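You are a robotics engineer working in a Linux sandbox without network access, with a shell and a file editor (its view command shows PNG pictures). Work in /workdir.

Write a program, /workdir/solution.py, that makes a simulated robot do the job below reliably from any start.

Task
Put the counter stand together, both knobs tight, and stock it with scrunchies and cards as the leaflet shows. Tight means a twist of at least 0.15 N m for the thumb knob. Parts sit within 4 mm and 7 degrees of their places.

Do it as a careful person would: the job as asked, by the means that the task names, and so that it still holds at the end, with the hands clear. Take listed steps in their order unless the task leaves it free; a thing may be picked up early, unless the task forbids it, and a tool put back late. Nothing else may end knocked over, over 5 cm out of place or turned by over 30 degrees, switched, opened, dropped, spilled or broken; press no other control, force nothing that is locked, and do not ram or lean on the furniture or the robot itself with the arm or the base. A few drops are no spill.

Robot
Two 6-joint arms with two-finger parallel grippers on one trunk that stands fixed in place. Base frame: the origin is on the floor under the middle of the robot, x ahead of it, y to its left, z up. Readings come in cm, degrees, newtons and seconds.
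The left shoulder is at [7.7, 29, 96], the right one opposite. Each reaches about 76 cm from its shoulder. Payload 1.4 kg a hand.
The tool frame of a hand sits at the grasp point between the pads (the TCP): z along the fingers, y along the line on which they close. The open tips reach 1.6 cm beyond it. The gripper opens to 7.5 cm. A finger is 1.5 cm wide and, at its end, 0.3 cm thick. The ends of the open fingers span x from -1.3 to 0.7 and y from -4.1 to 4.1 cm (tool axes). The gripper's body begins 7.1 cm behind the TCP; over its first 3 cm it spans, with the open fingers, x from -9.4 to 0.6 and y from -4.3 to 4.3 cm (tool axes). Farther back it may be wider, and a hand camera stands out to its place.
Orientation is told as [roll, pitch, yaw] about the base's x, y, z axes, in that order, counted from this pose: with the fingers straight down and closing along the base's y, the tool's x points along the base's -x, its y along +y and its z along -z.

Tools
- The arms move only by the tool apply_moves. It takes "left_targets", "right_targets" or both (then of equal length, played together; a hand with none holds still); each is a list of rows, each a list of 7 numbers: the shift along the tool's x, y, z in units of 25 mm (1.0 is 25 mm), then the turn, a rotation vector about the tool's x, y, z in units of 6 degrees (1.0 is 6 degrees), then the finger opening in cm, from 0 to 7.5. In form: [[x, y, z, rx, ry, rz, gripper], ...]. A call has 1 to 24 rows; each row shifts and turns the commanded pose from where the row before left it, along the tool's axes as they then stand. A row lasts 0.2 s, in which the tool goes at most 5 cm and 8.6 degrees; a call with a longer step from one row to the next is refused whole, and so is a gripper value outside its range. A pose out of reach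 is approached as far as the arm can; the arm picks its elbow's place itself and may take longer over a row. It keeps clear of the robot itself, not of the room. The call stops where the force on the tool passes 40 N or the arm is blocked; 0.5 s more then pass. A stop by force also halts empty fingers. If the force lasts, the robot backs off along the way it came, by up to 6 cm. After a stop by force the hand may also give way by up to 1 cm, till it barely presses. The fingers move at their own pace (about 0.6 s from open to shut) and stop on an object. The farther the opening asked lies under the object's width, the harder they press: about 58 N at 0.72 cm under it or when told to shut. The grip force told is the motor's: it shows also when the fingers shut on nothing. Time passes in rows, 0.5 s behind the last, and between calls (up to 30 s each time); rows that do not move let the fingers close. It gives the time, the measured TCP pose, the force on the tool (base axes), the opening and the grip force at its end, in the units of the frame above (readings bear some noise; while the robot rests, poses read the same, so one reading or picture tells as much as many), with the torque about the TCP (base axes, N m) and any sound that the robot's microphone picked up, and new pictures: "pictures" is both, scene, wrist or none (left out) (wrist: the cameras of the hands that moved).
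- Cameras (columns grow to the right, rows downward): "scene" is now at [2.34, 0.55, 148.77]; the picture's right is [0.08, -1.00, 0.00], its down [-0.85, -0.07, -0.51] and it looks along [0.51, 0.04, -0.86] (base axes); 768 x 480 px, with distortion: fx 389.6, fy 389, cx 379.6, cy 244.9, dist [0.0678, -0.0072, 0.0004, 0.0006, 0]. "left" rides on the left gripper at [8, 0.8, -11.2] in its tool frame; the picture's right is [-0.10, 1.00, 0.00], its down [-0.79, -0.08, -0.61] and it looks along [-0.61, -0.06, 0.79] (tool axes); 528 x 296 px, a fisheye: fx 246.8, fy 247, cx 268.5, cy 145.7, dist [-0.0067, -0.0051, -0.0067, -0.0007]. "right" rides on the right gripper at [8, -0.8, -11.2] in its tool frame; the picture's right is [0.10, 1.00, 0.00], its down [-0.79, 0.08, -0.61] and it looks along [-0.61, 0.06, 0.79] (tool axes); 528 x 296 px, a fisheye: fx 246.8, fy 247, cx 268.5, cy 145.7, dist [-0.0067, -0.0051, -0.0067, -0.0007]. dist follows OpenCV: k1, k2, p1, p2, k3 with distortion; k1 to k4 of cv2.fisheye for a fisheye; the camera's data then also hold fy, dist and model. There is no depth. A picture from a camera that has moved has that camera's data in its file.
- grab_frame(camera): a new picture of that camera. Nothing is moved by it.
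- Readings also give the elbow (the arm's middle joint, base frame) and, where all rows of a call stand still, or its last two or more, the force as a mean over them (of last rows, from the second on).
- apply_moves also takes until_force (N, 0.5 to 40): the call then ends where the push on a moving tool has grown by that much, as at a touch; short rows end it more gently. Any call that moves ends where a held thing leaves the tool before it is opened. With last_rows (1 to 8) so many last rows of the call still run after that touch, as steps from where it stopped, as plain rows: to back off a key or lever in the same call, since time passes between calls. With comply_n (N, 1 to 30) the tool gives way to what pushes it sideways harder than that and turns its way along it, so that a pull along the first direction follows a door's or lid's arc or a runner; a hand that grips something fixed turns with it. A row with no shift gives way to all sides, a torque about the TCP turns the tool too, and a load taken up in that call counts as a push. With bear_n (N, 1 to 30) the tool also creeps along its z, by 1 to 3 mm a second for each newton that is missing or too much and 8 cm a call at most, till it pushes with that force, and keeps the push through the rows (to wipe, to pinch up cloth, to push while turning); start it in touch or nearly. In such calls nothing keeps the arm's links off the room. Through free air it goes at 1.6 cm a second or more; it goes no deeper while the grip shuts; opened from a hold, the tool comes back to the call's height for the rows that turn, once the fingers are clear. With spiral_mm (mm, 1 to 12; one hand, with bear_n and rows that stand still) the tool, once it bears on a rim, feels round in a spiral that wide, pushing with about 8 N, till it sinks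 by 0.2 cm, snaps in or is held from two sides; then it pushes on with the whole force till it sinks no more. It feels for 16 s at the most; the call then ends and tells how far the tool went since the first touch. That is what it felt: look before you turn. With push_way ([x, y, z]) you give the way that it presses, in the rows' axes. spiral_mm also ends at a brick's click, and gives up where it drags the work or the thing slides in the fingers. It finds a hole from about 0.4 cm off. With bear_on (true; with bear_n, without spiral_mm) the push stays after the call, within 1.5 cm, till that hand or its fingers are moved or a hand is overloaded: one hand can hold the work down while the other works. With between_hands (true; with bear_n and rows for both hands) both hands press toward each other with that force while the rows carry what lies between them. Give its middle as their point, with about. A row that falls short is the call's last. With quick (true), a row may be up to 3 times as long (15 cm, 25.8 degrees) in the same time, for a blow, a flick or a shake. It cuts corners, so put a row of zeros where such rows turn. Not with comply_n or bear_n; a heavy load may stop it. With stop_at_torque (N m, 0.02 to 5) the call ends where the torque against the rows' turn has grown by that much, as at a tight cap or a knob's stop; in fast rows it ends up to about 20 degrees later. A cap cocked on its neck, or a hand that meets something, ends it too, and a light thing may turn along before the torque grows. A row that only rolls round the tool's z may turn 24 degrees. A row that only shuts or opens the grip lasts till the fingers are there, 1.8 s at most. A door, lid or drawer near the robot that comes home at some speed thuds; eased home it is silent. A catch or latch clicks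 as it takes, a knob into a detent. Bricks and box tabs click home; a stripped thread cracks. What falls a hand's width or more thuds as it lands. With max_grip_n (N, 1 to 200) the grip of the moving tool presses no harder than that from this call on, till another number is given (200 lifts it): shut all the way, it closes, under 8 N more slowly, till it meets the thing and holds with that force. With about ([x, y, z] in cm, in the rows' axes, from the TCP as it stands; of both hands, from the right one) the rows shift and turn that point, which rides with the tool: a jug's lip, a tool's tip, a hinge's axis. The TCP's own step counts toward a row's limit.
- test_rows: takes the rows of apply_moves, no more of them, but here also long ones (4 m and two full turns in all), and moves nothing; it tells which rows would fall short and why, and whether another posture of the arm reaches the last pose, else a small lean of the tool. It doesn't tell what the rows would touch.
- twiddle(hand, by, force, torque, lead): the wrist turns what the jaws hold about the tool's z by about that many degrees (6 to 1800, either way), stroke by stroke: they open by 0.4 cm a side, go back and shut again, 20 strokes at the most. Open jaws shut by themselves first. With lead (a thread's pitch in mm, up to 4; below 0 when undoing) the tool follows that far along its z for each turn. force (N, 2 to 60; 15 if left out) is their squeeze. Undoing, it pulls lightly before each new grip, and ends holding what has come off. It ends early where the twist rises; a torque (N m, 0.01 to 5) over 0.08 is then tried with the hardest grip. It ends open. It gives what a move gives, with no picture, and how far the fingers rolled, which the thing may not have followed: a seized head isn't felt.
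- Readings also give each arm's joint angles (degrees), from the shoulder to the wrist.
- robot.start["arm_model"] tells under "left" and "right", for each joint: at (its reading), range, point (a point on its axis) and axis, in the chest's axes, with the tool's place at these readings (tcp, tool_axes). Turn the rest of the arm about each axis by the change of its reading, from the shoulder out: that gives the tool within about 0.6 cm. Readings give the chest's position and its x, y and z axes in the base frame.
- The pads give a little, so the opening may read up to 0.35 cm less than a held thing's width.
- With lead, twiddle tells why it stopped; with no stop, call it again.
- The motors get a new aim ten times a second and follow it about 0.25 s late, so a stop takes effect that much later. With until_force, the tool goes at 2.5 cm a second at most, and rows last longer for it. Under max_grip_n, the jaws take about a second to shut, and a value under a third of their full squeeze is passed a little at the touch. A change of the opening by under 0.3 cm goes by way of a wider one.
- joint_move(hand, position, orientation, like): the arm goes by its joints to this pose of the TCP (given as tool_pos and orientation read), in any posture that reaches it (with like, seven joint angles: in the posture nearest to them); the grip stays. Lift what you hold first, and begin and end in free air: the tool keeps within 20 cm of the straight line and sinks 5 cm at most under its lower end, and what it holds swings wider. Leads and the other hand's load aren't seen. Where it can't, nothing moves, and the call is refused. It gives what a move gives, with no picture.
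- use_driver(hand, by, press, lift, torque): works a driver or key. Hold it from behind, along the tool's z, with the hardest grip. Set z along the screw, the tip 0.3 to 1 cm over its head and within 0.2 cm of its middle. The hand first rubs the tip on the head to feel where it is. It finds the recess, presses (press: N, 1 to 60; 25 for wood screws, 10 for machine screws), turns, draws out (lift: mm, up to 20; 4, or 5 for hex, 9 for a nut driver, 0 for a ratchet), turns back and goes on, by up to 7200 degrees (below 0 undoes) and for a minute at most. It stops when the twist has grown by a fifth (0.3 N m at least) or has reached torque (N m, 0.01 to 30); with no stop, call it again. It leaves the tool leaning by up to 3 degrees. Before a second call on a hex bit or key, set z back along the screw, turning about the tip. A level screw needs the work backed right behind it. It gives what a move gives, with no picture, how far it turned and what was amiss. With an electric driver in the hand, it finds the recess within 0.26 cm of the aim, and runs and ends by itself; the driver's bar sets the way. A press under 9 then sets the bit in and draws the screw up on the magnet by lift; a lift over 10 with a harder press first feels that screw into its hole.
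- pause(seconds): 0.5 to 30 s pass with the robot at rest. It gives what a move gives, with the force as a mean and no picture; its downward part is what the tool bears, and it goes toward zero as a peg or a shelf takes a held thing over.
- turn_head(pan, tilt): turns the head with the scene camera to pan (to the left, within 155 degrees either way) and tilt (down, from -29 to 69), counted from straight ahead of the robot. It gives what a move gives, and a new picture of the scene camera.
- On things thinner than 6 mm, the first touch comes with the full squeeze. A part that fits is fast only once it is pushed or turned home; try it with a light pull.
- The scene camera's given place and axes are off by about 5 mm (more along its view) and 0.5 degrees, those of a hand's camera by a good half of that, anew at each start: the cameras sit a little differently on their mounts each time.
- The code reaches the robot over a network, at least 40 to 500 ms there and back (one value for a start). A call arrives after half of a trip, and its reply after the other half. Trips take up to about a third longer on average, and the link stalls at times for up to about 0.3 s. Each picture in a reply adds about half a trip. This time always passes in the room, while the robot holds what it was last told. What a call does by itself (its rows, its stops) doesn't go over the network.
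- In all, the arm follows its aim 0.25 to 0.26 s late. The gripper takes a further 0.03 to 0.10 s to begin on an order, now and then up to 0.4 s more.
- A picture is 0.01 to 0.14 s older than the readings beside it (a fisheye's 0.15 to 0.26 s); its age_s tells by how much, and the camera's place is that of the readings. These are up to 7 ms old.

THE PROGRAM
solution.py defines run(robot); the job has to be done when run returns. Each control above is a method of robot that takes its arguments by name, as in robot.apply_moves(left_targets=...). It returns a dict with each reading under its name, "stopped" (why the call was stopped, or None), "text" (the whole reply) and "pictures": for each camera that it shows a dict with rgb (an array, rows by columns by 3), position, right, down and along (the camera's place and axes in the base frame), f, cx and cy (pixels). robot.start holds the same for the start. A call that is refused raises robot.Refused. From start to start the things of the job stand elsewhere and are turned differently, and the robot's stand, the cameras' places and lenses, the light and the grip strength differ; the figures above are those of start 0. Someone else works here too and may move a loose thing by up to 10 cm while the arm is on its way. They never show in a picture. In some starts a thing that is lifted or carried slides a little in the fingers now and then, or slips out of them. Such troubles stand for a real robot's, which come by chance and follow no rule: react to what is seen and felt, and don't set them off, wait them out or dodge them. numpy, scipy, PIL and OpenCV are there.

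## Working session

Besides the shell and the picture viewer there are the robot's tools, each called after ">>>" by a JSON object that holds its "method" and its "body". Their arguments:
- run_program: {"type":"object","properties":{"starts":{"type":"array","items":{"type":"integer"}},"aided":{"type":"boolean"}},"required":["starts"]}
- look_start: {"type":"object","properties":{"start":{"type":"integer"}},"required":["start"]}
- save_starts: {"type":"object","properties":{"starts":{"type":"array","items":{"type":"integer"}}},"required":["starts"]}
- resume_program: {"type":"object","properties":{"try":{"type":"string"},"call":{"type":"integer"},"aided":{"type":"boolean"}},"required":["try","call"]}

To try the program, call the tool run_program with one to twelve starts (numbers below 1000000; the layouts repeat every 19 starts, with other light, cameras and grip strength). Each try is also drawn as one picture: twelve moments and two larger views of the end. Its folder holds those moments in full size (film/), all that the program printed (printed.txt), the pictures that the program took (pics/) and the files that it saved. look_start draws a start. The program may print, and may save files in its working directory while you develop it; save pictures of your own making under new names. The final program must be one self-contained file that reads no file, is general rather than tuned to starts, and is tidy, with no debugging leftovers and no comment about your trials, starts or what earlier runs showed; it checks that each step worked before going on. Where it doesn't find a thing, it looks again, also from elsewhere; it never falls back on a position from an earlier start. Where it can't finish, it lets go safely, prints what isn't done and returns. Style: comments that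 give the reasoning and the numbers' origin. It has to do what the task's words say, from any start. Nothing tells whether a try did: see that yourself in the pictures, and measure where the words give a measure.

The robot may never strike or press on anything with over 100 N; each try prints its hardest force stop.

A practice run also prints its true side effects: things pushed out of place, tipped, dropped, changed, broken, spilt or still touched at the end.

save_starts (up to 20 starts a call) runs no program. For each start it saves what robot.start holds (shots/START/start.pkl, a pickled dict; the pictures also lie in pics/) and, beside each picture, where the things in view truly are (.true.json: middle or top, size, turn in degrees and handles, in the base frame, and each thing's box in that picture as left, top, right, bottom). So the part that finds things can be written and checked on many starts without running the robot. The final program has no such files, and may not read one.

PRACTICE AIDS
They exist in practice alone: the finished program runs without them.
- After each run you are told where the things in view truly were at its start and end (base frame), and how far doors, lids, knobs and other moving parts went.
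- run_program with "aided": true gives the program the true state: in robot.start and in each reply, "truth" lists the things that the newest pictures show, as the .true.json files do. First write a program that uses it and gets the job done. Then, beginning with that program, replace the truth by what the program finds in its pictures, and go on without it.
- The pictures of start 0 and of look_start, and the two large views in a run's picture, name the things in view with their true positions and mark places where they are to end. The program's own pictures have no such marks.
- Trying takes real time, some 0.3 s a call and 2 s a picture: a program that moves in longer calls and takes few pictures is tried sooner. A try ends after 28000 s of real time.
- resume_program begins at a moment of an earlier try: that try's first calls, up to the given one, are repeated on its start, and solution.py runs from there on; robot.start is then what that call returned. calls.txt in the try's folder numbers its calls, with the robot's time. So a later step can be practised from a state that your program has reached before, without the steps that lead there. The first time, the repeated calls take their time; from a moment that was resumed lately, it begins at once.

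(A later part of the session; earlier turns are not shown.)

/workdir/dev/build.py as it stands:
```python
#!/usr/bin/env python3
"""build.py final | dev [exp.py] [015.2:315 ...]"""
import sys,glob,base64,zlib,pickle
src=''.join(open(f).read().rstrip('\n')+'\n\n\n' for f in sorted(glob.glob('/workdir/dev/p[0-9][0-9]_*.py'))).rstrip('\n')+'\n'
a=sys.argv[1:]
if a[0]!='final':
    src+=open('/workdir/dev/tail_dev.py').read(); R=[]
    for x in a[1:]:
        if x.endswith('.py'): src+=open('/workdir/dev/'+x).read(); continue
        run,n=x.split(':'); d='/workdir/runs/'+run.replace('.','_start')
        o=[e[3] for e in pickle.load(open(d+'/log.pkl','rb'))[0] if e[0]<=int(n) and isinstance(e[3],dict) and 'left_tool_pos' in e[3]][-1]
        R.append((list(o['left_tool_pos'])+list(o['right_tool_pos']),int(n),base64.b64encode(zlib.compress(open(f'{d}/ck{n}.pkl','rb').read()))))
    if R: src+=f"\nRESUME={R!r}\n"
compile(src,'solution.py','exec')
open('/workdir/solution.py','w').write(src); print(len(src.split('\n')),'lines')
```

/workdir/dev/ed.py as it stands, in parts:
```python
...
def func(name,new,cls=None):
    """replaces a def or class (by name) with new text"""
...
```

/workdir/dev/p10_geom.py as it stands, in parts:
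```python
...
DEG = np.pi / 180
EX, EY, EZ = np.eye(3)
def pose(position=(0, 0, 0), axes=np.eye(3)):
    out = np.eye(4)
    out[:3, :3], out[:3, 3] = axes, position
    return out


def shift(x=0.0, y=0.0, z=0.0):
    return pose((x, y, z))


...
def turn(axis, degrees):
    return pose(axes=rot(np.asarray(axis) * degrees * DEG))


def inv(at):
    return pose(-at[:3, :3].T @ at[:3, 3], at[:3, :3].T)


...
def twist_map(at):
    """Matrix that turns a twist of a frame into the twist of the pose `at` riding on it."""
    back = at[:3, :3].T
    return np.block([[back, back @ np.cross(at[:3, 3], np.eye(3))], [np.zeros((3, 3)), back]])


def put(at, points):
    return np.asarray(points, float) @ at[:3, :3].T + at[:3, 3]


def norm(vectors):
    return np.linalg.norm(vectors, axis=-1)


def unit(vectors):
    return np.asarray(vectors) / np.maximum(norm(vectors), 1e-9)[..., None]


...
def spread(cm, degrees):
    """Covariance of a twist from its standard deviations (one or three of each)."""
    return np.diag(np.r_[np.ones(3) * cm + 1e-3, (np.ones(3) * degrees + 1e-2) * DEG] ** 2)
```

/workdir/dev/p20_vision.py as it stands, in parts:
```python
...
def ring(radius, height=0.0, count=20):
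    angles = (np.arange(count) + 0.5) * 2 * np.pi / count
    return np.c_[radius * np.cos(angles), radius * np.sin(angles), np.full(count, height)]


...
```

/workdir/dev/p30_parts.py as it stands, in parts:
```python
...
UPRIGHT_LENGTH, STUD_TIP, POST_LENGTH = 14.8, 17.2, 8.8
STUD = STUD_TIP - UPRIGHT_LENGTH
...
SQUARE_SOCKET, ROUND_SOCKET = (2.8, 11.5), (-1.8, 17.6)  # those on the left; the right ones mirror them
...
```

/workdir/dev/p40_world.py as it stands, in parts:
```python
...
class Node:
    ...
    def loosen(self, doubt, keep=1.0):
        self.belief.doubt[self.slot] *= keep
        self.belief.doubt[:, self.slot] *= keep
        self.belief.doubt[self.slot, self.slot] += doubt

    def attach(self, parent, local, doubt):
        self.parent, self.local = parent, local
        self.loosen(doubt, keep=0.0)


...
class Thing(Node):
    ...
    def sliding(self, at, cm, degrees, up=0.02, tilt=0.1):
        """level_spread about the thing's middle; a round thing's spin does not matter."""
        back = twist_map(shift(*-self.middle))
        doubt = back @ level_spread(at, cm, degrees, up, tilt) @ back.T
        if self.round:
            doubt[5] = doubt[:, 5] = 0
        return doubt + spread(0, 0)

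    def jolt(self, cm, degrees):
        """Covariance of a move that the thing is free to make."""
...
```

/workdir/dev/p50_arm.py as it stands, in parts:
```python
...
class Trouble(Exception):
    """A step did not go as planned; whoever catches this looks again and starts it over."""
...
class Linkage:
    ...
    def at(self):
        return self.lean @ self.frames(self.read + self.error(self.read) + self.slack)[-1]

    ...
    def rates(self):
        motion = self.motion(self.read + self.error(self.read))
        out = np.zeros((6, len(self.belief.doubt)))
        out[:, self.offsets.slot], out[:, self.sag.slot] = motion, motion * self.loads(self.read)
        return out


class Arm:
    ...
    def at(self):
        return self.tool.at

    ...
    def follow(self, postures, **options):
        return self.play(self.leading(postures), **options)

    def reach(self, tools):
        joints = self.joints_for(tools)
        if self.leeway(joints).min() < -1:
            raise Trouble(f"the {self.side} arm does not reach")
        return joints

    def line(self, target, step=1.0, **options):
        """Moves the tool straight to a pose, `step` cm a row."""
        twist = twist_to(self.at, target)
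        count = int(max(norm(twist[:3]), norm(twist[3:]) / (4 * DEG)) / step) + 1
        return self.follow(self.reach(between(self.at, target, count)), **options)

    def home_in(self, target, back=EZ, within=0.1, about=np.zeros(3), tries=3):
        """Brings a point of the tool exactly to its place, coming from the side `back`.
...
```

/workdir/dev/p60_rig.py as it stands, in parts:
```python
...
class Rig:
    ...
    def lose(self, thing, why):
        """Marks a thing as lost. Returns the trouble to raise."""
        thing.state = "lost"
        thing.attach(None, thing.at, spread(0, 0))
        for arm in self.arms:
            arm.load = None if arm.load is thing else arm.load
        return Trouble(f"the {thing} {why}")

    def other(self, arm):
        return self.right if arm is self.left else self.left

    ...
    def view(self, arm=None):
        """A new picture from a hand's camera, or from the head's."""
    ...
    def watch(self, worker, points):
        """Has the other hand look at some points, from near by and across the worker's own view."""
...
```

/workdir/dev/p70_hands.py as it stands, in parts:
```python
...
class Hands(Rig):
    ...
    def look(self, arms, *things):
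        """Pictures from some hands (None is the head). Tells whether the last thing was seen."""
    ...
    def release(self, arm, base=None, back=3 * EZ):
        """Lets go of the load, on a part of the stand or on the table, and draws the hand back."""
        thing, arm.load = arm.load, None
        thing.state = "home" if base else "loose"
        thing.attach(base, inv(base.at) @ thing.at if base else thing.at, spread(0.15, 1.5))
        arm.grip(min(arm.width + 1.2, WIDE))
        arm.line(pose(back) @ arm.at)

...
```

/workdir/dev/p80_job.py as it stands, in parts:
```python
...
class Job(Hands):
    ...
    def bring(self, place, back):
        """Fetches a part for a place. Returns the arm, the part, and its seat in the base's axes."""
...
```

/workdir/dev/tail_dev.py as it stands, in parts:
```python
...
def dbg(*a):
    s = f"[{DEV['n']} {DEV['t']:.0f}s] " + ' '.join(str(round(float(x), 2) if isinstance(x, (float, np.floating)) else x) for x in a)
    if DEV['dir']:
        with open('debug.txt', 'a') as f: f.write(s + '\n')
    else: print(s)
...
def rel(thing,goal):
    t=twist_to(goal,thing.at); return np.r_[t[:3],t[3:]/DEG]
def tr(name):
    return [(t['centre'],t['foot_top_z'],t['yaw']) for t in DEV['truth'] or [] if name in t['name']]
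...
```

```bash
cd /workdir/runs; cat 018*/debug.txt | cut -c1-230
```

```text
[358 586s] 0 2 [ 0.02 -0.02  0.24 -0.   -0.02  0.22] [ 0.11  0.02 -0.19  0.14  0.02 -0.23] trim [-0.03  0.07 -0.94  0.01 -0.14  0.02]
[359 591s]    swept [-0.14  0.56 -0.19 -0.02  0.57 -0.77]
[360 596s]    swept [-0.19  0.43 -0.21 -0.23  0.44 -0.85]
[367 606s] 1 3 [0.04 0.03 0.15 0.06 0.03 0.13] [ 0.19  0.01 -0.05  0.27  0.01 -0.07] trim [ 0.03  0.2  -1.54  0.22 -0.08 -0.01]
[368 611s]    swept [ 0.22  0.21 -0.07  0.3   0.21 -0.15]
[369 616s]    swept [-0.07 -0.01 -0.06 -0.07 -0.01 -0.13]
[376 626s] 2 3 [ 0.01  0.01  0.07 -0.    0.01  0.01] [-0.02  0.12 -0.47  0.04  0.12 -0.56] trim [-0.08  0.43 -1.68  0.32 -0.22 -0.12]
[381 632s] 3 1 [ 0.   -0.03  0.13 -0.09 -0.03  0.16] [ 0.26  0.06 -0.2   0.37  0.06 -0.17] trim [-0.08  0.43 -1.68  0.32 -0.22 -0.12]
[382 638s]    swept [-0.13  0.48 -0.28 -0.03  0.49 -0.69]
[383 642s]    swept [-0.32  0.24 -0.26 -0.34  0.24 -0.78]
[392 657s] 4 5 [-0.11  0.04 -0.04 -0.12  0.04 -0.12] [ 0.27 -0.18 -0.15  0.35 -0.18 -0.08] trim [ 0.11  0.82 -1.82  0.8  -0.25 -0.05]
[393 662s]    swept [-0.16  0.7  -0.46 -0.    0.71 -0.97]
[402 676s] 5 5 [-0.17  0.16  0.04 -0.2   0.16 -0.07] [ 0.36 -0.13 -0.14  0.37 -0.13  0.04] trim [ 0.11  0.75 -1.82  0.85 -0.25  0.  ]
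[403 681s]    swept [ 0.11  0.16 -0.15  0.16  0.16 -0.07]
[404 686s]    swept [ 0.04 -0.02 -0.14 -0.01 -0.02 -0.04]
[413 700s] 6 5 [-0.12  0.09 -0.07 -0.11  0.09 -0.08] [ 0.22 -0.18 -0.21  0.18 -0.18  0.01] trim [ 0.16  1.26 -1.82  1.47 -0.1   0.02]
[414 705s]    swept [ 0.02  0.16 -0.26  0.02  0.16 -0.09]
[415 710s]    swept [ 0.   -0.15 -0.24 -0.15 -0.15 -0.05]
[424 724s] 7 5 [-0.1   0.01 -0.06 -0.12  0.01 -0.05] [ 0.32 -0.32 -0.27  0.26 -0.31  0.02] trim [ 0.2   1.61 -1.82  1.47  0.01  0.14]
[425 729s]    swept [ 0.16  0.04 -0.29  0.15  0.05 -0.06]
[426 734s]    swept [ 0.02 -0.29 -0.27 -0.21 -0.29 -0.01]
[435 748s] 8 5 [ 0.16 -0.07 -0.17  0.03 -0.07 -0.05] [ 0.48 -0.27 -0.26  0.5  -0.27 -0.05] trim [ 0.28  1.95 -1.82  1.47  0.82 -0.1 ]
[436 752s]    swept [ 0.25  0.01 -0.26  0.38  0.01 -0.07]
[437 758s]    swept [ 0.26 -0.25 -0.27  0.19 -0.25 -0.07]
[446 771s] 9 5 [ 0.16 -0.18 -0.17  0.16 -0.18 -0.02] [ 0.49 -0.34 -0.27  0.51 -0.34  0.05] trim [ 0.3   1.96 -1.82  1.47  0.91  0.06]
[447 776s]    swept [ 0.33 -0.06 -0.28  0.37 -0.06 -0.04]
[448 781s]    swept [ 0.36 -0.29 -0.29  0.28 -0.29 -0.03]
[457 795s] 10 5 [ 0.15 -0.15 -0.31  0.09 -0.15 -0.05] [ 0.25 -0.31 -0.94  0.16 -0.31 -0.54] trim [ 0.27  2.21 -1.82  1.47  0.88  0.17]
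[466 810s] 11 5 [ 0.02 -0.16 -0.2  -0.01 -0.16 -0.01] [ 0.42 -0.39 -0.34  0.4  -0.39  0.05] trim [ 0.32  2.52 -1.82  1.47  0.48  0.18]
[467 814s]    swept [ 0.56 -0.13 -0.36  0.55 -0.13 -0.  ]
[468 820s]    swept [ 0.16 -0.34 -0.34  0.03 -0.34  0.02]
[477 833s] 12 5 [ 0.21 -0.15 -0.7   0.24 -0.15 -0.46] [ 0.19 -0.2  -1.07  0.19 -0.2  -0.8 ] trim [ 0.45  2.35 -1.82  1.47  1.03  0.48]
[486 848s] 13 5 [ 0.03 -0.11 -0.17 -0.02 -0.11 -0.01] [ 0.48 -0.39 -0.37  0.46 -0.39  0.09] trim [ 0.47  2.52 -1.82  1.47  0.2   0.27]
[487 853s]    swept [ 0.42 -0.19 -0.4   0.36 -0.19  0.02]
[488 858s]    swept [ 0.11 -0.39 -0.38  0.03 -0.38  0.04]
[488 858s] cpu 6.56
```

```bash
cd /workdir/dev; ./E <<'E'
sub('''    def press(self, tools''','''    def plunge(self, target, about, beyond, within=0.04):
        """Takes a point of the tool straight down through its place, and some cm beyond.

        Only shoulder, elbow and wrist pitch move in that, so the stroke strays in their
        plane alone. It is rehearsed to just above the place, and shifted by what it misses.
        """
        self.home_in(shift(z=0.8) @ target, within=1.5 * within, about=about, tries=4)
        out, shifted = unit((put(target, about) - self.linkage.base[:3, 3]) * (1, 1, 0)), target

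        def stroke(end):
            heights = np.r_[1.4, 1.4, np.arange(1.2, end - 0.01, -0.2)]
            self.follow(self.reach(np.array([shift(z=height) @ shifted for height in heights])))
            return put(target, about) + end * EZ - put(self.at, about)

        for _ in range(3):
            miss = stroke(0.2)
            dbg('  rehearsed', miss, miss @ out)
            shifted = pose(0.8 * (miss @ out * out + miss[2] * EZ)) @ shifted
            if abs(miss @ out) < within:
                break
        stroke(-beyond)

    def press(self, tools''')
E
cat > e8.py <<'E'
def experiment(self):
    arm=[a for a in self.arms if a.load][0]; rail=self.rail; seat=self.places[10].local; eyes=[arm,self.other(arm)]
    def over(up, x=0.0, y=0.0, yaw=0.0):
        return self.plinth.at @ seat @ shift(x, y, up) @ turn(EZ, yaw) @ inv(rail.local)
    def ends():
        return (put(inv(self.plinth.at @ seat) @ rail.at, [(0, side * SQUARE_SOCKET[1], 0) for side in (1, -1)])-[(0,11.5,STUD),(0,-11.5,STUD)]).ravel()
    for x,y in [(0,0)]*4+[(.07,0),(-.07,0),(0,.07),(0,-.07),(.14,0),(-.14,0),(0,.14),(0,-.14),(0,0),(0,0)]:
        arm.line(over(STUD+0.8),0.4); rail.loosen(rail.jolt(0.05,1)); self.look(eyes,rail)
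        dbg([t[0] for t in tr('upright')])
        arm.plunge(over(STUD,x,y),rail.local[:3,3],0.6)
        dbg('RESULT',x,y,ends(),'trim',arm.trim/DEG)
E
./build.py dev e8.py 017.8:352
```

```text
1985 lines
```

>>> {"method": "resume_program", "body": {"try": "017_start8", "call": 352, "aided": true}}

```text
start 8: the program ran to its end; ended at 760 s after 107 calls; force stops 0; side effects: peg rail is still touched; picture: runs/019_start8/film.png
truly, at the start (base frame, cm): stand plinth middle [51.8, -1.0, 75.3], turned -84.0 degrees; stand upright middle [23.3, 12.6, 74.8], turned 91.0 degrees; scrunchie post middle [39.6, 16.7, 78.4], turned -109.0 degrees; stand upright middle [32.9, 13.8, 74.8], turned 96.0 degrees; scrunchie post middle [41.6, 10.0, 78.4], turned -92.0 degrees; hook rail middle [33.3, -10.0, 75.3], turned -90.0 degrees; header card middle [49.6, -36.9, 77.6], turned -103.0 degrees; hang card middle [40.3, -39.1, 78.8], turned -103.0 degrees; hang card middle [35.7, -29.4, 78.8], turned -103.0 degrees; hang card middle [33.8, -37.6, 78.8], turned -103.0 degrees; hang card middle [42.1, -30.9, 78.8], turned -103.0 degrees; stand scrunchie middle [50.5, 44.7, 74.7], turned -4.0 degrees; stand scrunchie middle [29.6, 28.0, 74.7], turned 32.0 degrees; stand scrunchie middle [62.7, 29.0, 74.7], turned 112.0 degrees; stand scrunchie middle [36.1, 47.6, 74.7], turned 64.0 degrees; stand scrunchie middle [67.5, 39.9, 74.7], turned -25.0 degrees
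truly, at the end (base frame, cm): stand plinth middle [39.5, 1.8, 75.3], turned -87.0 degrees; stand upright middle [42.0, 13.3, 83.4], turned 3.0 degrees; scrunchie post middle [36.9, 19.3, 79.2], turned -100.0 degrees; stand upright middle [43.0, -9.6, 83.4], turned -87.0 degrees; scrunchie post middle [38.6, -15.7, 79.2], turned -124.0 degrees; hook rail middle [39.9, 1.8, 93.2], turned -87.0 degrees; header card middle [49.6, -36.9, 77.6], turned -103.0 degrees; hang card middle [35.7, -29.4, 78.8], turned -103.0 degrees; hang card middle [33.8, -37.6, 78.8], turned -103.0 degrees; stand scrunchie middle [36.9, 19.1, 77.3], turned -60.0 degrees; stand scrunchie middle [36.9, 19.2, 78.7], turned -32.0 degrees; stand scrunchie middle [38.7, -15.7, 80.1], turned 99.0 degrees; stand scrunchie middle [38.9, -15.6, 77.3], turned 9.0 degrees; stand scrunchie middle [38.7, -15.4, 78.7], turned -36.0 degrees; stand scrunchie middle [36.7, 19.1, 80.1], turned 63.0 degrees; thumb knob middle [27.2, -18.1, 74.9], turned -179.0 degrees
```

```bash
cd /workdir/runs; cat 019*/debug.txt | cut -d' ' -f3- | cut -c1-130
```

```text
[[41.8, 13.4, 83.4], [42.9, -9.6, 83.4]]
  rehearsed [-0.02 -0.05 -0.09] 0.01
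RESULT 0 0 [ 0.13 -0.   -0.07  0.19 -0.    0.  ] trim [ 0.04 -0.05 -0.89 -0.11 -0.35  0.11]
[[41.8, 13.4, 83.4], [42.9, -9.6, 83.4]]
  rehearsed [-0.03 -0.07 -0.22] 0.02
RESULT 0 0 [ 0.21 -0.03 -0.18  0.22 -0.03 -0.05] trim [ 0.04 -0.05 -0.89 -0.11 -0.35  0.11]
[[41.8, 13.4, 83.4], [42.9, -9.6, 83.4]]
  rehearsed [ 0.06 -0.12  0.04] 0.12
  rehearsed [-0.05 -0.04 -0.22] -0.02
RESULT 0 0 [ 0.2  -0.04 -0.13  0.37 -0.04 -0.09] trim [ 0.08 -0.15 -0.73 -0.17 -0.32 -0.08]
[[41.8, 13.4, 83.4], [42.9, -9.6, 83.4]]
  rehearsed [ 0.03 -0.16  0.07] 0.12
  rehearsed [-0.06 -0.12 -0.14] 0.02
RESULT 0 0 [ 0.2  -0.05 -0.18  0.31 -0.05 -0.02] trim [ 0.08 -0.15 -0.73 -0.17 -0.32 -0.08]
[[41.8, 13.4, 83.4], [42.9, -9.6, 83.4]]
  rehearsed [ 0.04 -0.15 -0.13] 0.12
  rehearsed [-0.06 -0.01 -0.07] -0.04
RESULT 0.07 0 [ 0.27 -0.04 -0.16  0.37 -0.04 -0.13] trim [ 0.02  0.14 -0.96 -0.03 -0.32 -0.04]
[[41.8, 13.4, 83.4], [42.9, -9.6, 83.4]]
  rehearsed [-0.09 -0.16 -0.14] 0.03
RESULT -0.07 0 [ 0.15  0.01 -0.27  0.32  0.01 -0.25] trim [ 0.03  0.31 -0.97 -0.32 -0.32 -0.13]
[[41.8, 13.4, 83.4], [42.9, -9.6, 83.4]]
  rehearsed [-0.12 -0.13 -0.23] -0.02
RESULT 0 0.07 [ 0.48 -0.07 -0.21  0.64 -0.06  0.06] trim [-0.04  0.32 -0.99 -0.25 -0.31 -0.2 ]
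[[41.8, 13.4, 83.4], [42.9, -9.6, 83.4]]
  rehearsed [ 0.01 -0.08  0.14] 0.06
  rehearsed [-0.09 -0.12 -0.01] 0.0
RESULT 0 -0.07 [ 0.04 -0.02 -0.52  0.2  -0.02 -0.52] trim [-0.04  0.32 -0.99 -0.25 -0.31 -0.2 ]
[[41.8, 13.4, 83.4], [42.9, -9.6, 83.4]]
  rehearsed [-0.02 -0.13  0.01] 0.06
  rehearsed [-0.11 -0.06 -0.06] -0.05
  rehearsed [-0.06 -0.07 -0.07] -0.0
RESULT 0.14 0 [ 0.45 -0.13 -0.11  0.55 -0.13  0.06] trim [-0.04  0.32 -0.99 -0.25 -0.31 -0.2 ]
[[41.8, 13.4, 83.4], [42.9, -9.6, 83.4]]
  rehearsed [ 0.04 -0.18  0.06] 0.14
  rehearsed [-0.06 -0.08 -0.11] -0.0
RESULT -0.14 0 [ 0.15 -0.15 -0.11  0.28 -0.15  0.07] trim [-0.04  0.32 -0.99 -0.25 -0.31 -0.2 ]
[[41.8, 13.4, 83.4], [42.9, -9.6, 83.4]]
  rehearsed [-0.02 -0.13 -0.01] 0.06
  rehearsed [-0.02 -0.01  0.02] -0.01
RESULT 0 0.14 [ 0.3   0.   -0.13  0.41  0.    0.04] trim [ 0.05  0.37 -1.13 -0.11 -0.18 -0.23]
[[41.8, 13.4, 83.4], [42.9, -9.6, 83.4]]
  rehearsed [ 0.09 -0.03  0.05] 0.09
  rehearsed [-0.02 -0.   -0.16] -0.02
RESULT 0 -0.14 [ 0.02 -0.24 -0.44  0.11 -0.24 -0.4 ] trim [ 0.09  0.36 -1.55  0.3  -0.31 -0.07]
[[41.8, 13.4, 83.4], [42.9, -9.6, 83.4]]
  rehearsed [ 0.02  0.03 -0.09] -0.0
RESULT 0 0 [ 0.18 -0.22 -0.42  0.21 -0.22 -0.34] trim [ 0.19  0.69 -1.8   0.54 -0.19 -0.07]
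[[41.8, 13.4, 83.4], [42.9, -9.6, 83.4]]
  rehearsed [-0.01  0.02 -0.1 ] -0.02
RESULT 0 0 [ 0.37 -0.29 -0.14  0.46 -0.29  0.08] trim [ 0.19  0.69 -1.8   0.54 -0.19 -0.07]
cpu 5.61
```

```bash
cd /workdir/dev; cat > e8.py <<'E'
def experiment(self):
    arm=[a for a in self.arms if a.load][0]; rail=self.rail; seat=self.places[10].local; eyes=[arm,self.other(arm)]
    def over(up, x=0.0, y=0.0, lean=0.0):
        return self.plinth.at @ seat @ shift(x+0.3, y, STUD+up) @ turn(EY, lean) @ shift(-0.35) @ inv(rail.local)
    def ends():
        return (put(inv(self.plinth.at @ seat) @ rail.at, [(0, side * SQUARE_SOCKET[1], 0) for side in (1, -1)])-[(0,11.5,STUD),(0,-11.5,STUD)]).ravel()
    L=18; front=-self.plinth.at[:3,0]
    for x,y in [(0,0)]*2+[(.15,0),(-.15,0),(0,.1),(0,-.1),(0,.2),(0,-.2),(0,.3),(0,-.3)]:
        arm.line(over(1.0,x+.3,y,L),0.5); rail.loosen(rail.jolt(0.05,2)); self.plinth.loosen(self.plinth.jolt(.1,.3)); self.look(eyes,rail)
        m=rail.local[:3,3]
        arm.home_in(over(0.25,x+.3,y,L),about=m); e0=ends()
        arm.line(over(-0.4,x+.3,y,L),0.2); e1=ends()
        arm.press([over(-0.2,x+.3-1.0*i/9,y,L) for i in range(10)],[-2*EZ+front*min(i/6,1) for i in range(10)],m); e2=ends()
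        arm.press([over(-0.3,x-.7,y,L-(L+4)*i/13) for i in range(14)],-2.5*EZ+front*.8,m); e3=ends()
        arm.press([over(-0.3-.1*i,(x-.7)*(1-i/9),y*(1-i/9),-4*(1-i/9)) for i in range(10)],-2*EZ,m)
        dbg('RESULT',x,y,e0,e1[[2,5]],e2,e3,ends()[[2,5]],tr('plinth')[0][0])
        arm.line(shift(z=1.5)@arm.at,0.4)
E
./build.py dev e8.py 017.8:352
```

```text
1991 lines
```

>>> {"method": "resume_program", "body": {"try": "017_start8", "call": 352, "aided": true}}

```text
start 8: the program ran to its end; ended at 578 s after 0 calls; force stops 0; side effects: peg rail is still touched; picture: runs/020_start8/film.png
truly, at the start (base frame, cm): stand plinth middle [51.8, -1.0, 75.3], turned -84.0 degrees; stand upright middle [23.3, 12.6, 74.8], turned 91.0 degrees; scrunchie post middle [39.6, 16.7, 78.4], turned -109.0 degrees; stand upright middle [32.9, 13.8, 74.8], turned 96.0 degrees; scrunchie post middle [41.6, 10.0, 78.4], turned -92.0 degrees; hook rail middle [33.3, -10.0, 75.3], turned -90.0 degrees; header card middle [49.6, -36.9, 77.6], turned -103.0 degrees; hang card middle [40.3, -39.1, 78.8], turned -103.0 degrees; hang card middle [35.7, -29.4, 78.8], turned -103.0 degrees; hang card middle [33.8, -37.6, 78.8], turned -103.0 degrees; hang card middle [42.1, -30.9, 78.8], turned -103.0 degrees; stand scrunchie middle [50.5, 44.7, 74.7], turned -4.0 degrees; stand scrunchie middle [29.6, 28.0, 74.7], turned 32.0 degrees; stand scrunchie middle [62.7, 29.0, 74.7], turned 112.0 degrees; stand scrunchie middle [36.1, 47.6, 74.7], turned 64.0 degrees; stand scrunchie middle [67.5, 39.9, 74.7], turned -25.0 degrees
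truly, at the end (base frame, cm): stand plinth middle [39.5, 1.8, 75.3], turned -87.0 degrees; stand upright middle [41.8, 13.4, 83.4], turned 2.0 degrees; scrunchie post middle [36.9, 19.3, 79.2], turned -100.0 degrees; stand upright middle [42.9, -9.6, 83.4], turned -88.0 degrees; scrunchie post middle [38.6, -15.7, 79.2], turned -124.0 degrees; hook rail middle [39.2, 2.1, 93.4], turned -87.0 degrees; header card middle [49.6, -36.9, 77.6], turned -103.0 degrees; hang card middle [35.7, -29.4, 78.8], turned -103.0 degrees; hang card middle [33.8, -37.6, 78.8], turned -103.0 degrees; stand scrunchie middle [36.9, 19.1, 77.3], turned -60.0 degrees; stand scrunchie middle [36.9, 19.2, 78.7], turned -32.0 degrees; stand scrunchie middle [38.7, -15.7, 80.1], turned 99.0 degrees; stand scrunchie middle [38.9, -15.6, 77.3], turned 9.0 degrees; stand scrunchie middle [38.7, -15.4, 78.7], turned -36.0 degrees; stand scrunchie middle [36.7, 19.1, 80.1], turned 63.0 degrees; thumb knob middle [27.2, -18.1, 74.9], turned -179.0 degrees
.line(over(1.0,x+.3,y,L),0.5); rail.loosen(rail.jolt(0.05,2)); self.plinth.loosen(self.plinth.jolt(.1,.3)); self.look(eyes,rail)
    ~~~~~~~~^^^^^^^^^^^^^^^^^^^^^^^^
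  File "solution.py", line 1015, in line
    return self.follow(self.reach(between(self.at, target, count)), **options)
                       ~~~~~~~~~~^^^^^^^^^^^^^^^^^^^^^^^^^^^^^^^^^
  File "solution.py", line 1008, in reach
    raise Trouble(f"the {self.side} arm does not reach")
<run_path>.Trouble: the left arm does not reach
```

```bash
cd /workdir/runs; cat 020*/debug.txt | cut -d' ' -f1,3- | cut -c1-230
```

```text
[352 Traceback (most recent call last):
 File "solution.py", line 1957, in run
   if 'experiment' in globals(): experiment(job)
                                 ~~~~~~~~~~^^^^^
 File "solution.py", line 1980, in experiment
   arm.line(over(1.0,x+.3,y,L),0.5); rail.loosen(rail.jolt(0.05,2)); self.plinth.loosen(self.plinth.jolt(.1,.3)); self.look(eyes,rail)
   ~~~~~~~~^^^^^^^^^^^^^^^^^^^^^^^^
 File "solution.py", line 1015, in line
   return self.follow(self.reach(between(self.at, target, count)), **options)
                      ~~~~~~~~~~^^^^^^^^^^^^^^^^^^^^^^^^^^^^^^^^^
 File "solution.py", line 1008, in reach
   raise Trouble(f"the {self.side} arm does not reach")
<run_path>.Trouble: left arm does not reach

[352 cpu 0.1
```

```bash
cd /workdir/dev; sed -i 's/@ shift(x+0.3, y, STUD+up) @ turn(EY, lean) @ shift(-0.35)/@ shift(-x-0.3, y, STUD+up) @ turn(EY, -lean) @ shift(0.35)/; s/front=-self/front=self/' e8.py; ./build.py dev e8.py 017.8:352
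```

```text
1991 lines
```

>>> {"method": "resume_program", "body": {"try": "017_start8", "call": 352, "aided": true}}

```text
start 8: the program ran to its end; ended at 773 s after 103 calls; force stops 0; side effects: peg rail is still touched; picture: runs/021_start8/film.png
truly, at the start (base frame, cm): stand plinth middle [51.8, -1.0, 75.3], turned -84.0 degrees; stand upright middle [23.3, 12.6, 74.8], turned 91.0 degrees; scrunchie post middle [39.6, 16.7, 78.4], turned -109.0 degrees; stand upright middle [32.9, 13.8, 74.8], turned 96.0 degrees; scrunchie post middle [41.6, 10.0, 78.4], turned -92.0 degrees; hook rail middle [33.3, -10.0, 75.3], turned -90.0 degrees; header card middle [49.6, -36.9, 77.6], turned -103.0 degrees; hang card middle [40.3, -39.1, 78.8], turned -103.0 degrees; hang card middle [35.7, -29.4, 78.8], turned -103.0 degrees; hang card middle [33.8, -37.6, 78.8], turned -103.0 degrees; hang card middle [42.1, -30.9, 78.8], turned -103.0 degrees; stand scrunchie middle [50.5, 44.7, 74.7], turned -4.0 degrees; stand scrunchie middle [29.6, 28.0, 74.7], turned 32.0 degrees; stand scrunchie middle [62.7, 29.0, 74.7], turned 112.0 degrees; stand scrunchie middle [36.1, 47.6, 74.7], turned 64.0 degrees; stand scrunchie middle [67.5, 39.9, 74.7], turned -25.0 degrees
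truly, at the end (base frame, cm): stand plinth middle [39.6, 1.8, 75.3], turned -87.0 degrees; stand upright middle [41.8, 13.4, 83.4], turned 3.0 degrees; scrunchie post middle [36.9, 19.3, 79.2], turned -100.0 degrees; stand upright middle [36.1, -12.2, 77.4], turned -81.0 degrees; scrunchie post middle [38.6, -15.8, 79.2], turned -126.0 degrees; hook rail middle [39.5, 2.4, 94.4], turned -87.0 degrees; header card middle [49.6, -36.9, 77.6], turned -103.0 degrees; hang card middle [35.7, -29.4, 78.8], turned -103.0 degrees; hang card middle [33.8, -37.6, 78.8], turned -103.0 degrees; stand scrunchie middle [36.9, 19.1, 77.3], turned -60.0 degrees; stand scrunchie middle [36.9, 19.2, 78.7], turned -32.0 degrees; stand scrunchie middle [38.7, -15.9, 80.1], turned 100.0 degrees; stand scrunchie middle [38.9, -15.7, 77.3], turned 10.0 degrees; stand scrunchie middle [38.7, -15.5, 78.7], turned -35.0 degrees; stand scrunchie middle [36.7, 19.1, 80.1], turned 63.0 degrees; thumb knob middle [27.2, -18.1, 74.9], turned -179.0 degrees
```

```bash
cd /workdir/runs; cat 021*/debug.txt | cut -d' ' -f1,3- | cut -c1-230
```

```text
[361 RESULT 0 0 [-0.33  0.04  0.41 -0.3   0.04  0.35] [-0.1  -0.05] [ 0.43  0.14 -0.09  0.5   0.14 -0.1 ] [ 0.79 -0.06 -0.02  0.75 -0.05 -0.03] [-0.31  0.05] [39.5, 1.8, 75.3]
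[371 RESULT 0 0 [-0.32  0.06  0.39 -0.28  0.06  0.36] [-0.1  -0.08] [ 0.39  0.1  -0.07  0.5   0.1  -0.16] [ 0.84 -0.04  0.02  0.84 -0.04 -0.09] [-0.29  0.04] [39.5, 1.8, 75.3]
[381 RESULT 0.15 0 [-0.37  0.01  0.58 -0.37  0.01  0.62] [-0.08 -0.08] [ 0.17  0.1  -0.06  0.28  0.1  -0.18] [ 0.63 -0.04  0.04  0.51 -0.04 -0.07] [-0.26  0.03] [39.5, 1.8, 75.3]
[391 RESULT -0.15 0 [-0.09  0.05  0.33 -0.15  0.05  0.33] [-0.06 -0.05] [ 0.3   0.6  -0.11  0.43  0.6  -0.67] [ 0.84  0.67 -0.02  0.89  0.69 -0.96] [-0.88 -1.08] [39.5, 1.8, 75.3]
[402 RESULT 0 0.1 [-0.19 -0.03  0.5  -0.12 -0.02  0.67] [0.13 0.6 ] [ 0.29 -0.08  0.18  0.22 -0.08  0.5 ] [ 0.87  0.5  -0.33  0.9   0.51 -0.85] [-1.3 -1. ] [39.5, 1.8, 75.3]
[412 RESULT 0 -0.1 [-0.23 -0.18  0.29 -0.26 -0.18  0.38] [-0.01  0.36] [ 0.05 -0.24  0.05 -0.07 -0.23  0.36] [ 0.9   0.19 -0.35  0.78  0.19 -0.73] [-1.23 -0.84] [39.5, 1.8, 75.3]
[423 RESULT 0 0.2 [-0.23  0.15  0.29 -0.26  0.15  0.33] [-0.02  0.23] [ 0.24  0.74 -0.07  0.32  0.74 -0.45] [ 1.1   0.67 -0.    1.2   0.67 -0.44] [-0.48 -0.22] [39.5, 1.8, 75.3]
[434 RESULT 0 -0.2 [-0.27 -0.17  0.34 -0.36 -0.17  0.4 ] [-0.04 -0.06] [ 0.19  0.43 -0.05  0.38  0.43 -0.49] [ 1.21  0.15 -0.14  1.28  0.15 -0.45] [-1.19 -0.74] [39.5, 1.8, 75.3]
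[443 RESULT 0 0.3 [-0.26  0.38  0.4  -0.29  0.38  0.4 ] [-0.02  0.02] [ 0.23  0.75 -0.07  0.38  0.75 -0.44] [ 1.22  0.61 -0.    1.23  0.61 -0.41] [-0.44 -0.21] [39.5, 1.8, 75.3]
[454 RESULT 0 -0.3 [-0.16 -0.79  0.49 -0.4  -0.78  1.04] [0.47 1.08] [ 0.81 -0.84  0.56  0.67 -0.83  1.27] [ 1.09 -0.68  0.51  0.86 -0.68  0.99] [0.2  1.19] [39.6, 1.8, 75.3]
[455 cpu 4.45
```

```bash
cd /workdir/dev; ./E <<'E'
func('plunge','''
    def peck(self, target, about, depth, offsets=(0, 0.06, -0.06)):
        """Takes points of the tool straight down through their places. Tells whether they sank in.

        Only the three middle joints move in that, so a stroke strays in their plane alone.
        It is rehearsed to just above the place, and then made at a few offsets in that plane.
        """
        self.home_in(shift(z=0.8) @ target, within=0.05, about=about, tries=5)
        still, out, shifted = self.goal, np.array([np.cos(self.goal[0]), np.sin(self.goal[0]), 0]), target

        def stroke(offset, end):
            heights = np.r_[1.2, 1.2, np.arange(1.0, end - 0.01, -0.2)]
            postures = self.reach(np.array([pose(offset * out + height * EZ) @ shifted for height in heights]))
            self.follow(np.where([0, 1, 1, 1, 0, 0], postures, still))
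            return np.reshape(put(self.at, about) - put(target, about), (-1, 3))

        for _ in range(3):
            miss = stroke(0, 0.2).mean(0) - 0.2 * EZ
            dbg('  rehearsed', miss, miss @ out, np.cross(out, miss)[2])
            shifted = pose(-0.7 * (miss @ out * out + miss[2] * EZ)) @ shifted
            if abs(miss @ out) < 0.05:
                break
        for offset in offsets:
            ends = stroke(offset, -depth)
            dbg('  pecked', offset, ends.ravel())
            if ends[:, 2].max() < -0.45 * depth:
                return True
        return False
''','Arm')
sub("if norm(np.cross(miss, unit(back))) < within and norm(miss) < within + 0.15:","if norm(np.cross(miss, unit(back))).max() < within and norm(miss).max() < within + 0.15:")
sub('''    def watch(self, worker, points):
        """Has the other hand look at some points, from near by and across the worker's own view."""''','''    def watch(self, worker, points, camera=None):
        """Has the other hand look at some points, from near by and across the view of the worker or a camera."""''')
sub("unit(worker.camera.at[:3, 3] - middle)","unit((camera or worker.camera).at[:3, 3] - middle)")
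E
cat > e8.py <<'E'
def experiment(self):
    arm=[a for a in self.arms if a.load][0]; rail=self.rail; seat=self.places[10].local; o=self.other(arm); eyes=[arm,o]
    H=[(0, side * SQUARE_SOCKET[1], 0) for side in (1, -1)]; ups=[p.thing for p in self.places[2:4]]
    def over(up, x=0.0, y=0.0, yaw=0.0):
        return self.plinth.at @ seat @ shift(x, y, up) @ turn(EZ, yaw) @ inv(rail.local)
    def state(l):
        s=[]
        for h,u in zip(H,ups):
            J=(twist_map(pose(h,rail.at[:3,:3].T))@rail.rates()-twist_map(pose((0,0,STUD_TIP),u.at[:3,:3].T))@u.rates())[:3]
            s+=[put(rail.at,h)-put(u.at,(0,0,STUD_TIP)),'sd',np.sqrt(np.diag(J@self.belief.doubt@J.T)),'tip',put(u.local,(0,0,STUD_TIP))]
        dbg(l,*s)
    arm.home_in(over(STUD+0.5)); rail.loosen(rail.jolt(0.1,2)); self.look(eyes,rail); state('first')
    self.look([None],rail); state('head')
    for k in range(2):
        self.watch(arm,put(ups[1].at, [(0, 0, UPRIGHT_LENGTH - 1), (0, 0, STUD_TIP + 2)]),o.camera); self.look([o],rail); state('again')
    for x,y in [(0,0)]*3+[(0,.06),(0,-.06),(0,.12),(0,-.12),(0,0)]:
        arm.line(over(STUD+0.6),0.3); rail.loosen(rail.jolt(0.02,1)); self.look(eyes,rail)
        dbg('RESULT',x,y,arm.peck(over(STUD,x,y),put(rail.local,H),0.8))
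E
./build.py dev e8.py 017.8:352
```

```text
1998 lines
```

>>> {"method": "resume_program", "body": {"try": "017_start8", "call": 352, "aided": true}}

```text
start 8: the program ran to its end; ended at 738 s after 88 calls; force stops 0; side effects: peg rail is still touched; picture: runs/022_start8/film.png
truly, at the start (base frame, cm): stand plinth middle [51.8, -1.0, 75.3], turned -84.0 degrees; stand upright middle [23.3, 12.6, 74.8], turned 91.0 degrees; scrunchie post middle [39.6, 16.7, 78.4], turned -109.0 degrees; stand upright middle [32.9, 13.8, 74.8], turned 96.0 degrees; scrunchie post middle [41.6, 10.0, 78.4], turned -92.0 degrees; hook rail middle [33.3, -10.0, 75.3], turned -90.0 degrees; header card middle [49.6, -36.9, 77.6], turned -103.0 degrees; hang card middle [40.3, -39.1, 78.8], turned -103.0 degrees; hang card middle [35.7, -29.4, 78.8], turned -103.0 degrees; hang card middle [33.8, -37.6, 78.8], turned -103.0 degrees; hang card middle [42.1, -30.9, 78.8], turned -103.0 degrees; stand scrunchie middle [50.5, 44.7, 74.7], turned -4.0 degrees; stand scrunchie middle [29.6, 28.0, 74.7], turned 32.0 degrees; stand scrunchie middle [62.7, 29.0, 74.7], turned 112.0 degrees; stand scrunchie middle [36.1, 47.6, 74.7], turned 64.0 degrees; stand scrunchie middle [67.5, 39.9, 74.7], turned -25.0 degrees
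truly, at the end (base frame, cm): stand plinth middle [39.5, 1.8, 75.3], turned -87.0 degrees; stand upright middle [41.7, 13.4, 83.4], turned 3.0 degrees; scrunchie post middle [36.9, 19.3, 79.2], turned -100.0 degrees; stand upright middle [42.9, -9.5, 83.4], turned -87.0 degrees; scrunchie post middle [38.6, -15.7, 79.2], turned -124.0 degrees; hook rail middle [39.5, 1.9, 92.5], turned -87.0 degrees; header card middle [49.6, -36.9, 77.6], turned -103.0 degrees; hang card middle [40.3, -39.1, 78.8], turned -103.0 degrees; hang card middle [35.7, -29.4, 78.8], turned -103.0 degrees; hang card middle [33.8, -37.6, 78.8], turned -103.0 degrees; hang card middle [42.1, -30.9, 78.8], turned -103.0 degrees; stand scrunchie middle [36.9, 19.1, 77.3], turned -60.0 degrees; stand scrunchie middle [36.9, 19.2, 78.7], turned -32.0 degrees; stand scrunchie middle [38.7, -15.7, 80.1], turned 99.0 degrees; stand scrunchie middle [38.9, -15.6, 77.3], turned 9.0 degrees; stand scrunchie middle [38.7, -15.4, 78.7], turned -36.0 degrees
```

```bash
cd /workdir/runs; cat 022*/debug.txt | cut -d' ' -f1,3- | cut -c1-230
```

```text
[356 first [-0.28  0.17  0.58] sd [0.08 0.1  0.08] tip [ 2.9  11.42 17.94] [-0.23  0.22  0.56] sd [0.07 0.07 0.06] tip [  2.9  -11.62  17.97]
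[357 head [-0.28  0.19  0.57] sd [0.08 0.09 0.08] tip [ 2.9  11.43 17.94] [-0.24  0.24  0.56] sd [0.07 0.06 0.06] tip [  2.9  -11.62  17.97]
[359 again [-0.17  0.15  0.5 ] sd [0.08 0.09 0.08] tip [ 2.9  11.43 17.94] [-0.14  0.2   0.45] sd [0.06 0.07 0.05] tip [  2.89 -11.63  17.97]
[361 again [-0.19  0.17  0.48] sd [0.08 0.08 0.07] tip [ 2.9  11.42 17.94] [-0.18  0.21  0.42] sd [0.06 0.06 0.05] tip [  2.89 -11.62  17.97]
[368   rehearsed [-0.07  0.03  0.09] -0.07 -0.01
[369   rehearsed [-0.03 -0.02 -0.  ] -0.02 -0.04
[370   pecked 0 [-0.01 -0.04 -0.67  0.01 -0.03 -0.68]
[370 RESULT 0 0 True
[379   rehearsed [ 0.14 -0.1  -0.25] 0.18 -0.01
[380   rehearsed [-0.13  0.04  0.14] -0.13 -0.04
[381   rehearsed [-0.09  0.03  0.13] -0.09 -0.02
[382   pecked 0 [ 0.44 -0.39 -0.45  0.39 -0.39 -0.1 ]
[383   pecked 0.06 [ 0.16 -0.08 -0.4   0.18 -0.08 -0.35]
[384   pecked -0.06 [ 0.46 -0.54 -0.42  0.35 -0.54  0.16]
[384 RESULT 0 0 False
[393   rehearsed [-0.01 -0.05  0.23] 0.02 -0.05
[394   pecked 0 [ 0.13 -0.05 -0.4   0.18 -0.04 -0.44]
[394 RESULT 0 0 True
[400   rehearsed [-0.02 -0.01  0.14] -0.01 -0.02
[401   pecked 0 [ 0.19 -0.09 -0.25  0.17 -0.09 -0.25]
[402   pecked 0.06 [ 0.18 -0.1  -0.36  0.18 -0.1  -0.37]
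[403   pecked -0.06 [ 0.54 -0.52 -0.3   0.43 -0.52  0.2 ]
[403 RESULT 0 0.06 False
[410   rehearsed [-0.01 -0.01  0.15] -0.0 -0.01
[411   pecked 0 [-0.   -0.02 -0.63  0.   -0.02 -0.71]
[411 RESULT 0 -0.06 True
[417   rehearsed [0.02 0.08 0.09] -0.03 0.07
[418   pecked 0 [ 0.45 -0.15 -0.13  0.49 -0.15 -0.01]
[419   pecked 0.06 [ 0.29 -0.11 -0.2   0.32 -0.11 -0.14]
[420   pecked -0.06 [ 0.5  -0.31 -0.2   0.47 -0.31  0.11]
[420 RESULT 0 0.12 False
[429   rehearsed [-0.01  0.06  0.04] -0.04 0.05
[430   pecked 0 [ 0.17 -0.12 -0.27  0.24 -0.12 -0.24]
[431   pecked 0.06 [ 0.26 -0.11 -0.34  0.34 -0.11 -0.31]
[432   pecked -0.06 [ 0.11 -0.04 -0.58  0.19 -0.04 -0.56]
[432 RESULT 0 -0.12 True
[438   rehearsed [-0.01  0.03  0.02] -0.03 0.02
[439   pecked 0 [ 0.52 -0.28 -0.23  0.6  -0.28 -0.01]
[440   pecked 0.06 [-0.02 -0.01 -0.75  0.06 -0.01 -0.89]
[440 RESULT 0 0 True
[440 cpu 4.37
```

```bash
cd /workdir/dev; ./E <<'E'
func('lay','''
    def lay(self, place):
        """Lays the rail over both studs, which have half a millimetre to spare in its holes.

        Rubbing about would find nothing, for the loose uprights sway along. So it pecks.
        """
        arm, rail, seat = self.bring(place, (STUD + 1.5) * EZ)
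        holes = [(0, side * SQUARE_SOCKET[1], 0) for side in (1, -1)]
        uprights = [each for each in self.places if each.kind == "upright"]

        def over(up, aside=(0, 0)):
            return self.plinth.at @ seat @ shift(*aside, up) @ inv(rail.local)

        def height(sway):
            """Looks how far the rail's higher end is above its seat."""
            for each in uprights:
                each.thing.attach(self.plinth, each.local, spread(0.02, sway))
            self.plinth.loosen(self.plinth.sliding(self.plinth.at, 0.05, 0.2, 0.05, 0.2))
            rail.loosen(rail.jolt(0.05, 2))
            self.look(eyes, rail)
            dbg('rail', rel(rail, self.plinth.at @ seat), tr('rail'))
            return put(inv(self.plinth.at @ seat) @ rail.at, holes)[:, 2].max()

        far = max(uprights, key=lambda each: norm(each.at[:3, 3] - arm.linkage.base[:3, 3]))
        eyes = [arm] + self.watch(arm, put(far.at, [(0, 0, UPRIGHT_LENGTH - 1), (0, 0, STUD_TIP + 2)]))
        for aside in whorl(0.05, 12):
            arm.line(over(STUD + 0.8), 0.3)
            height(0.1)
            if arm.peck(over(STUD, aside), put(rail.local, holes), 0.9) and height(2) < STUD - 0.3:
                arm.line(over(-0.3), 0.2)
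                for force in (2, 3, 4):
                    arm.press([over(-0.1, 0.2 * way) for way in ring(1, count=8)[:, :2]], -force * EZ, rail.local[:3, 3])
                    arm.press([over(0)] * 3, 0 * EZ)
                    if height(2) < 0.5:
                        self.release(arm, self.plinth)
                        rail.attach(self.plinth, seat, spread(0.15, 1))
                        if height(1) > 0.3:
                            raise self.lose(rail, "is not down on the uprights")
                        return
        raise Trouble("the rail does not go over the studs")
''','Job')
sub('''class Place:''','''def whorl(step, count):
    """Offsets about `step` apart that fill a disc from its middle out, as a sunflower's seeds do."""
    return [step * np.sqrt(i) * np.array([np.cos(2.4 * i), np.sin(2.4 * i)]) for i in range(count)]


class Place:''')
sub('''    def watch(self, worker, points, camera=None):
        """Has the other hand look at some points, from near by and across the view of the worker or a camera."""''','''    def watch(self, worker, points):
        """Has the other hand look at some points, from near by and across the worker's own view."""''')
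sub("unit((camera or worker.camera).at[:3, 3] - middle)","unit(worker.camera.at[:3, 3] - middle)")
E
./build.py dev
```

```text
1975 lines
```

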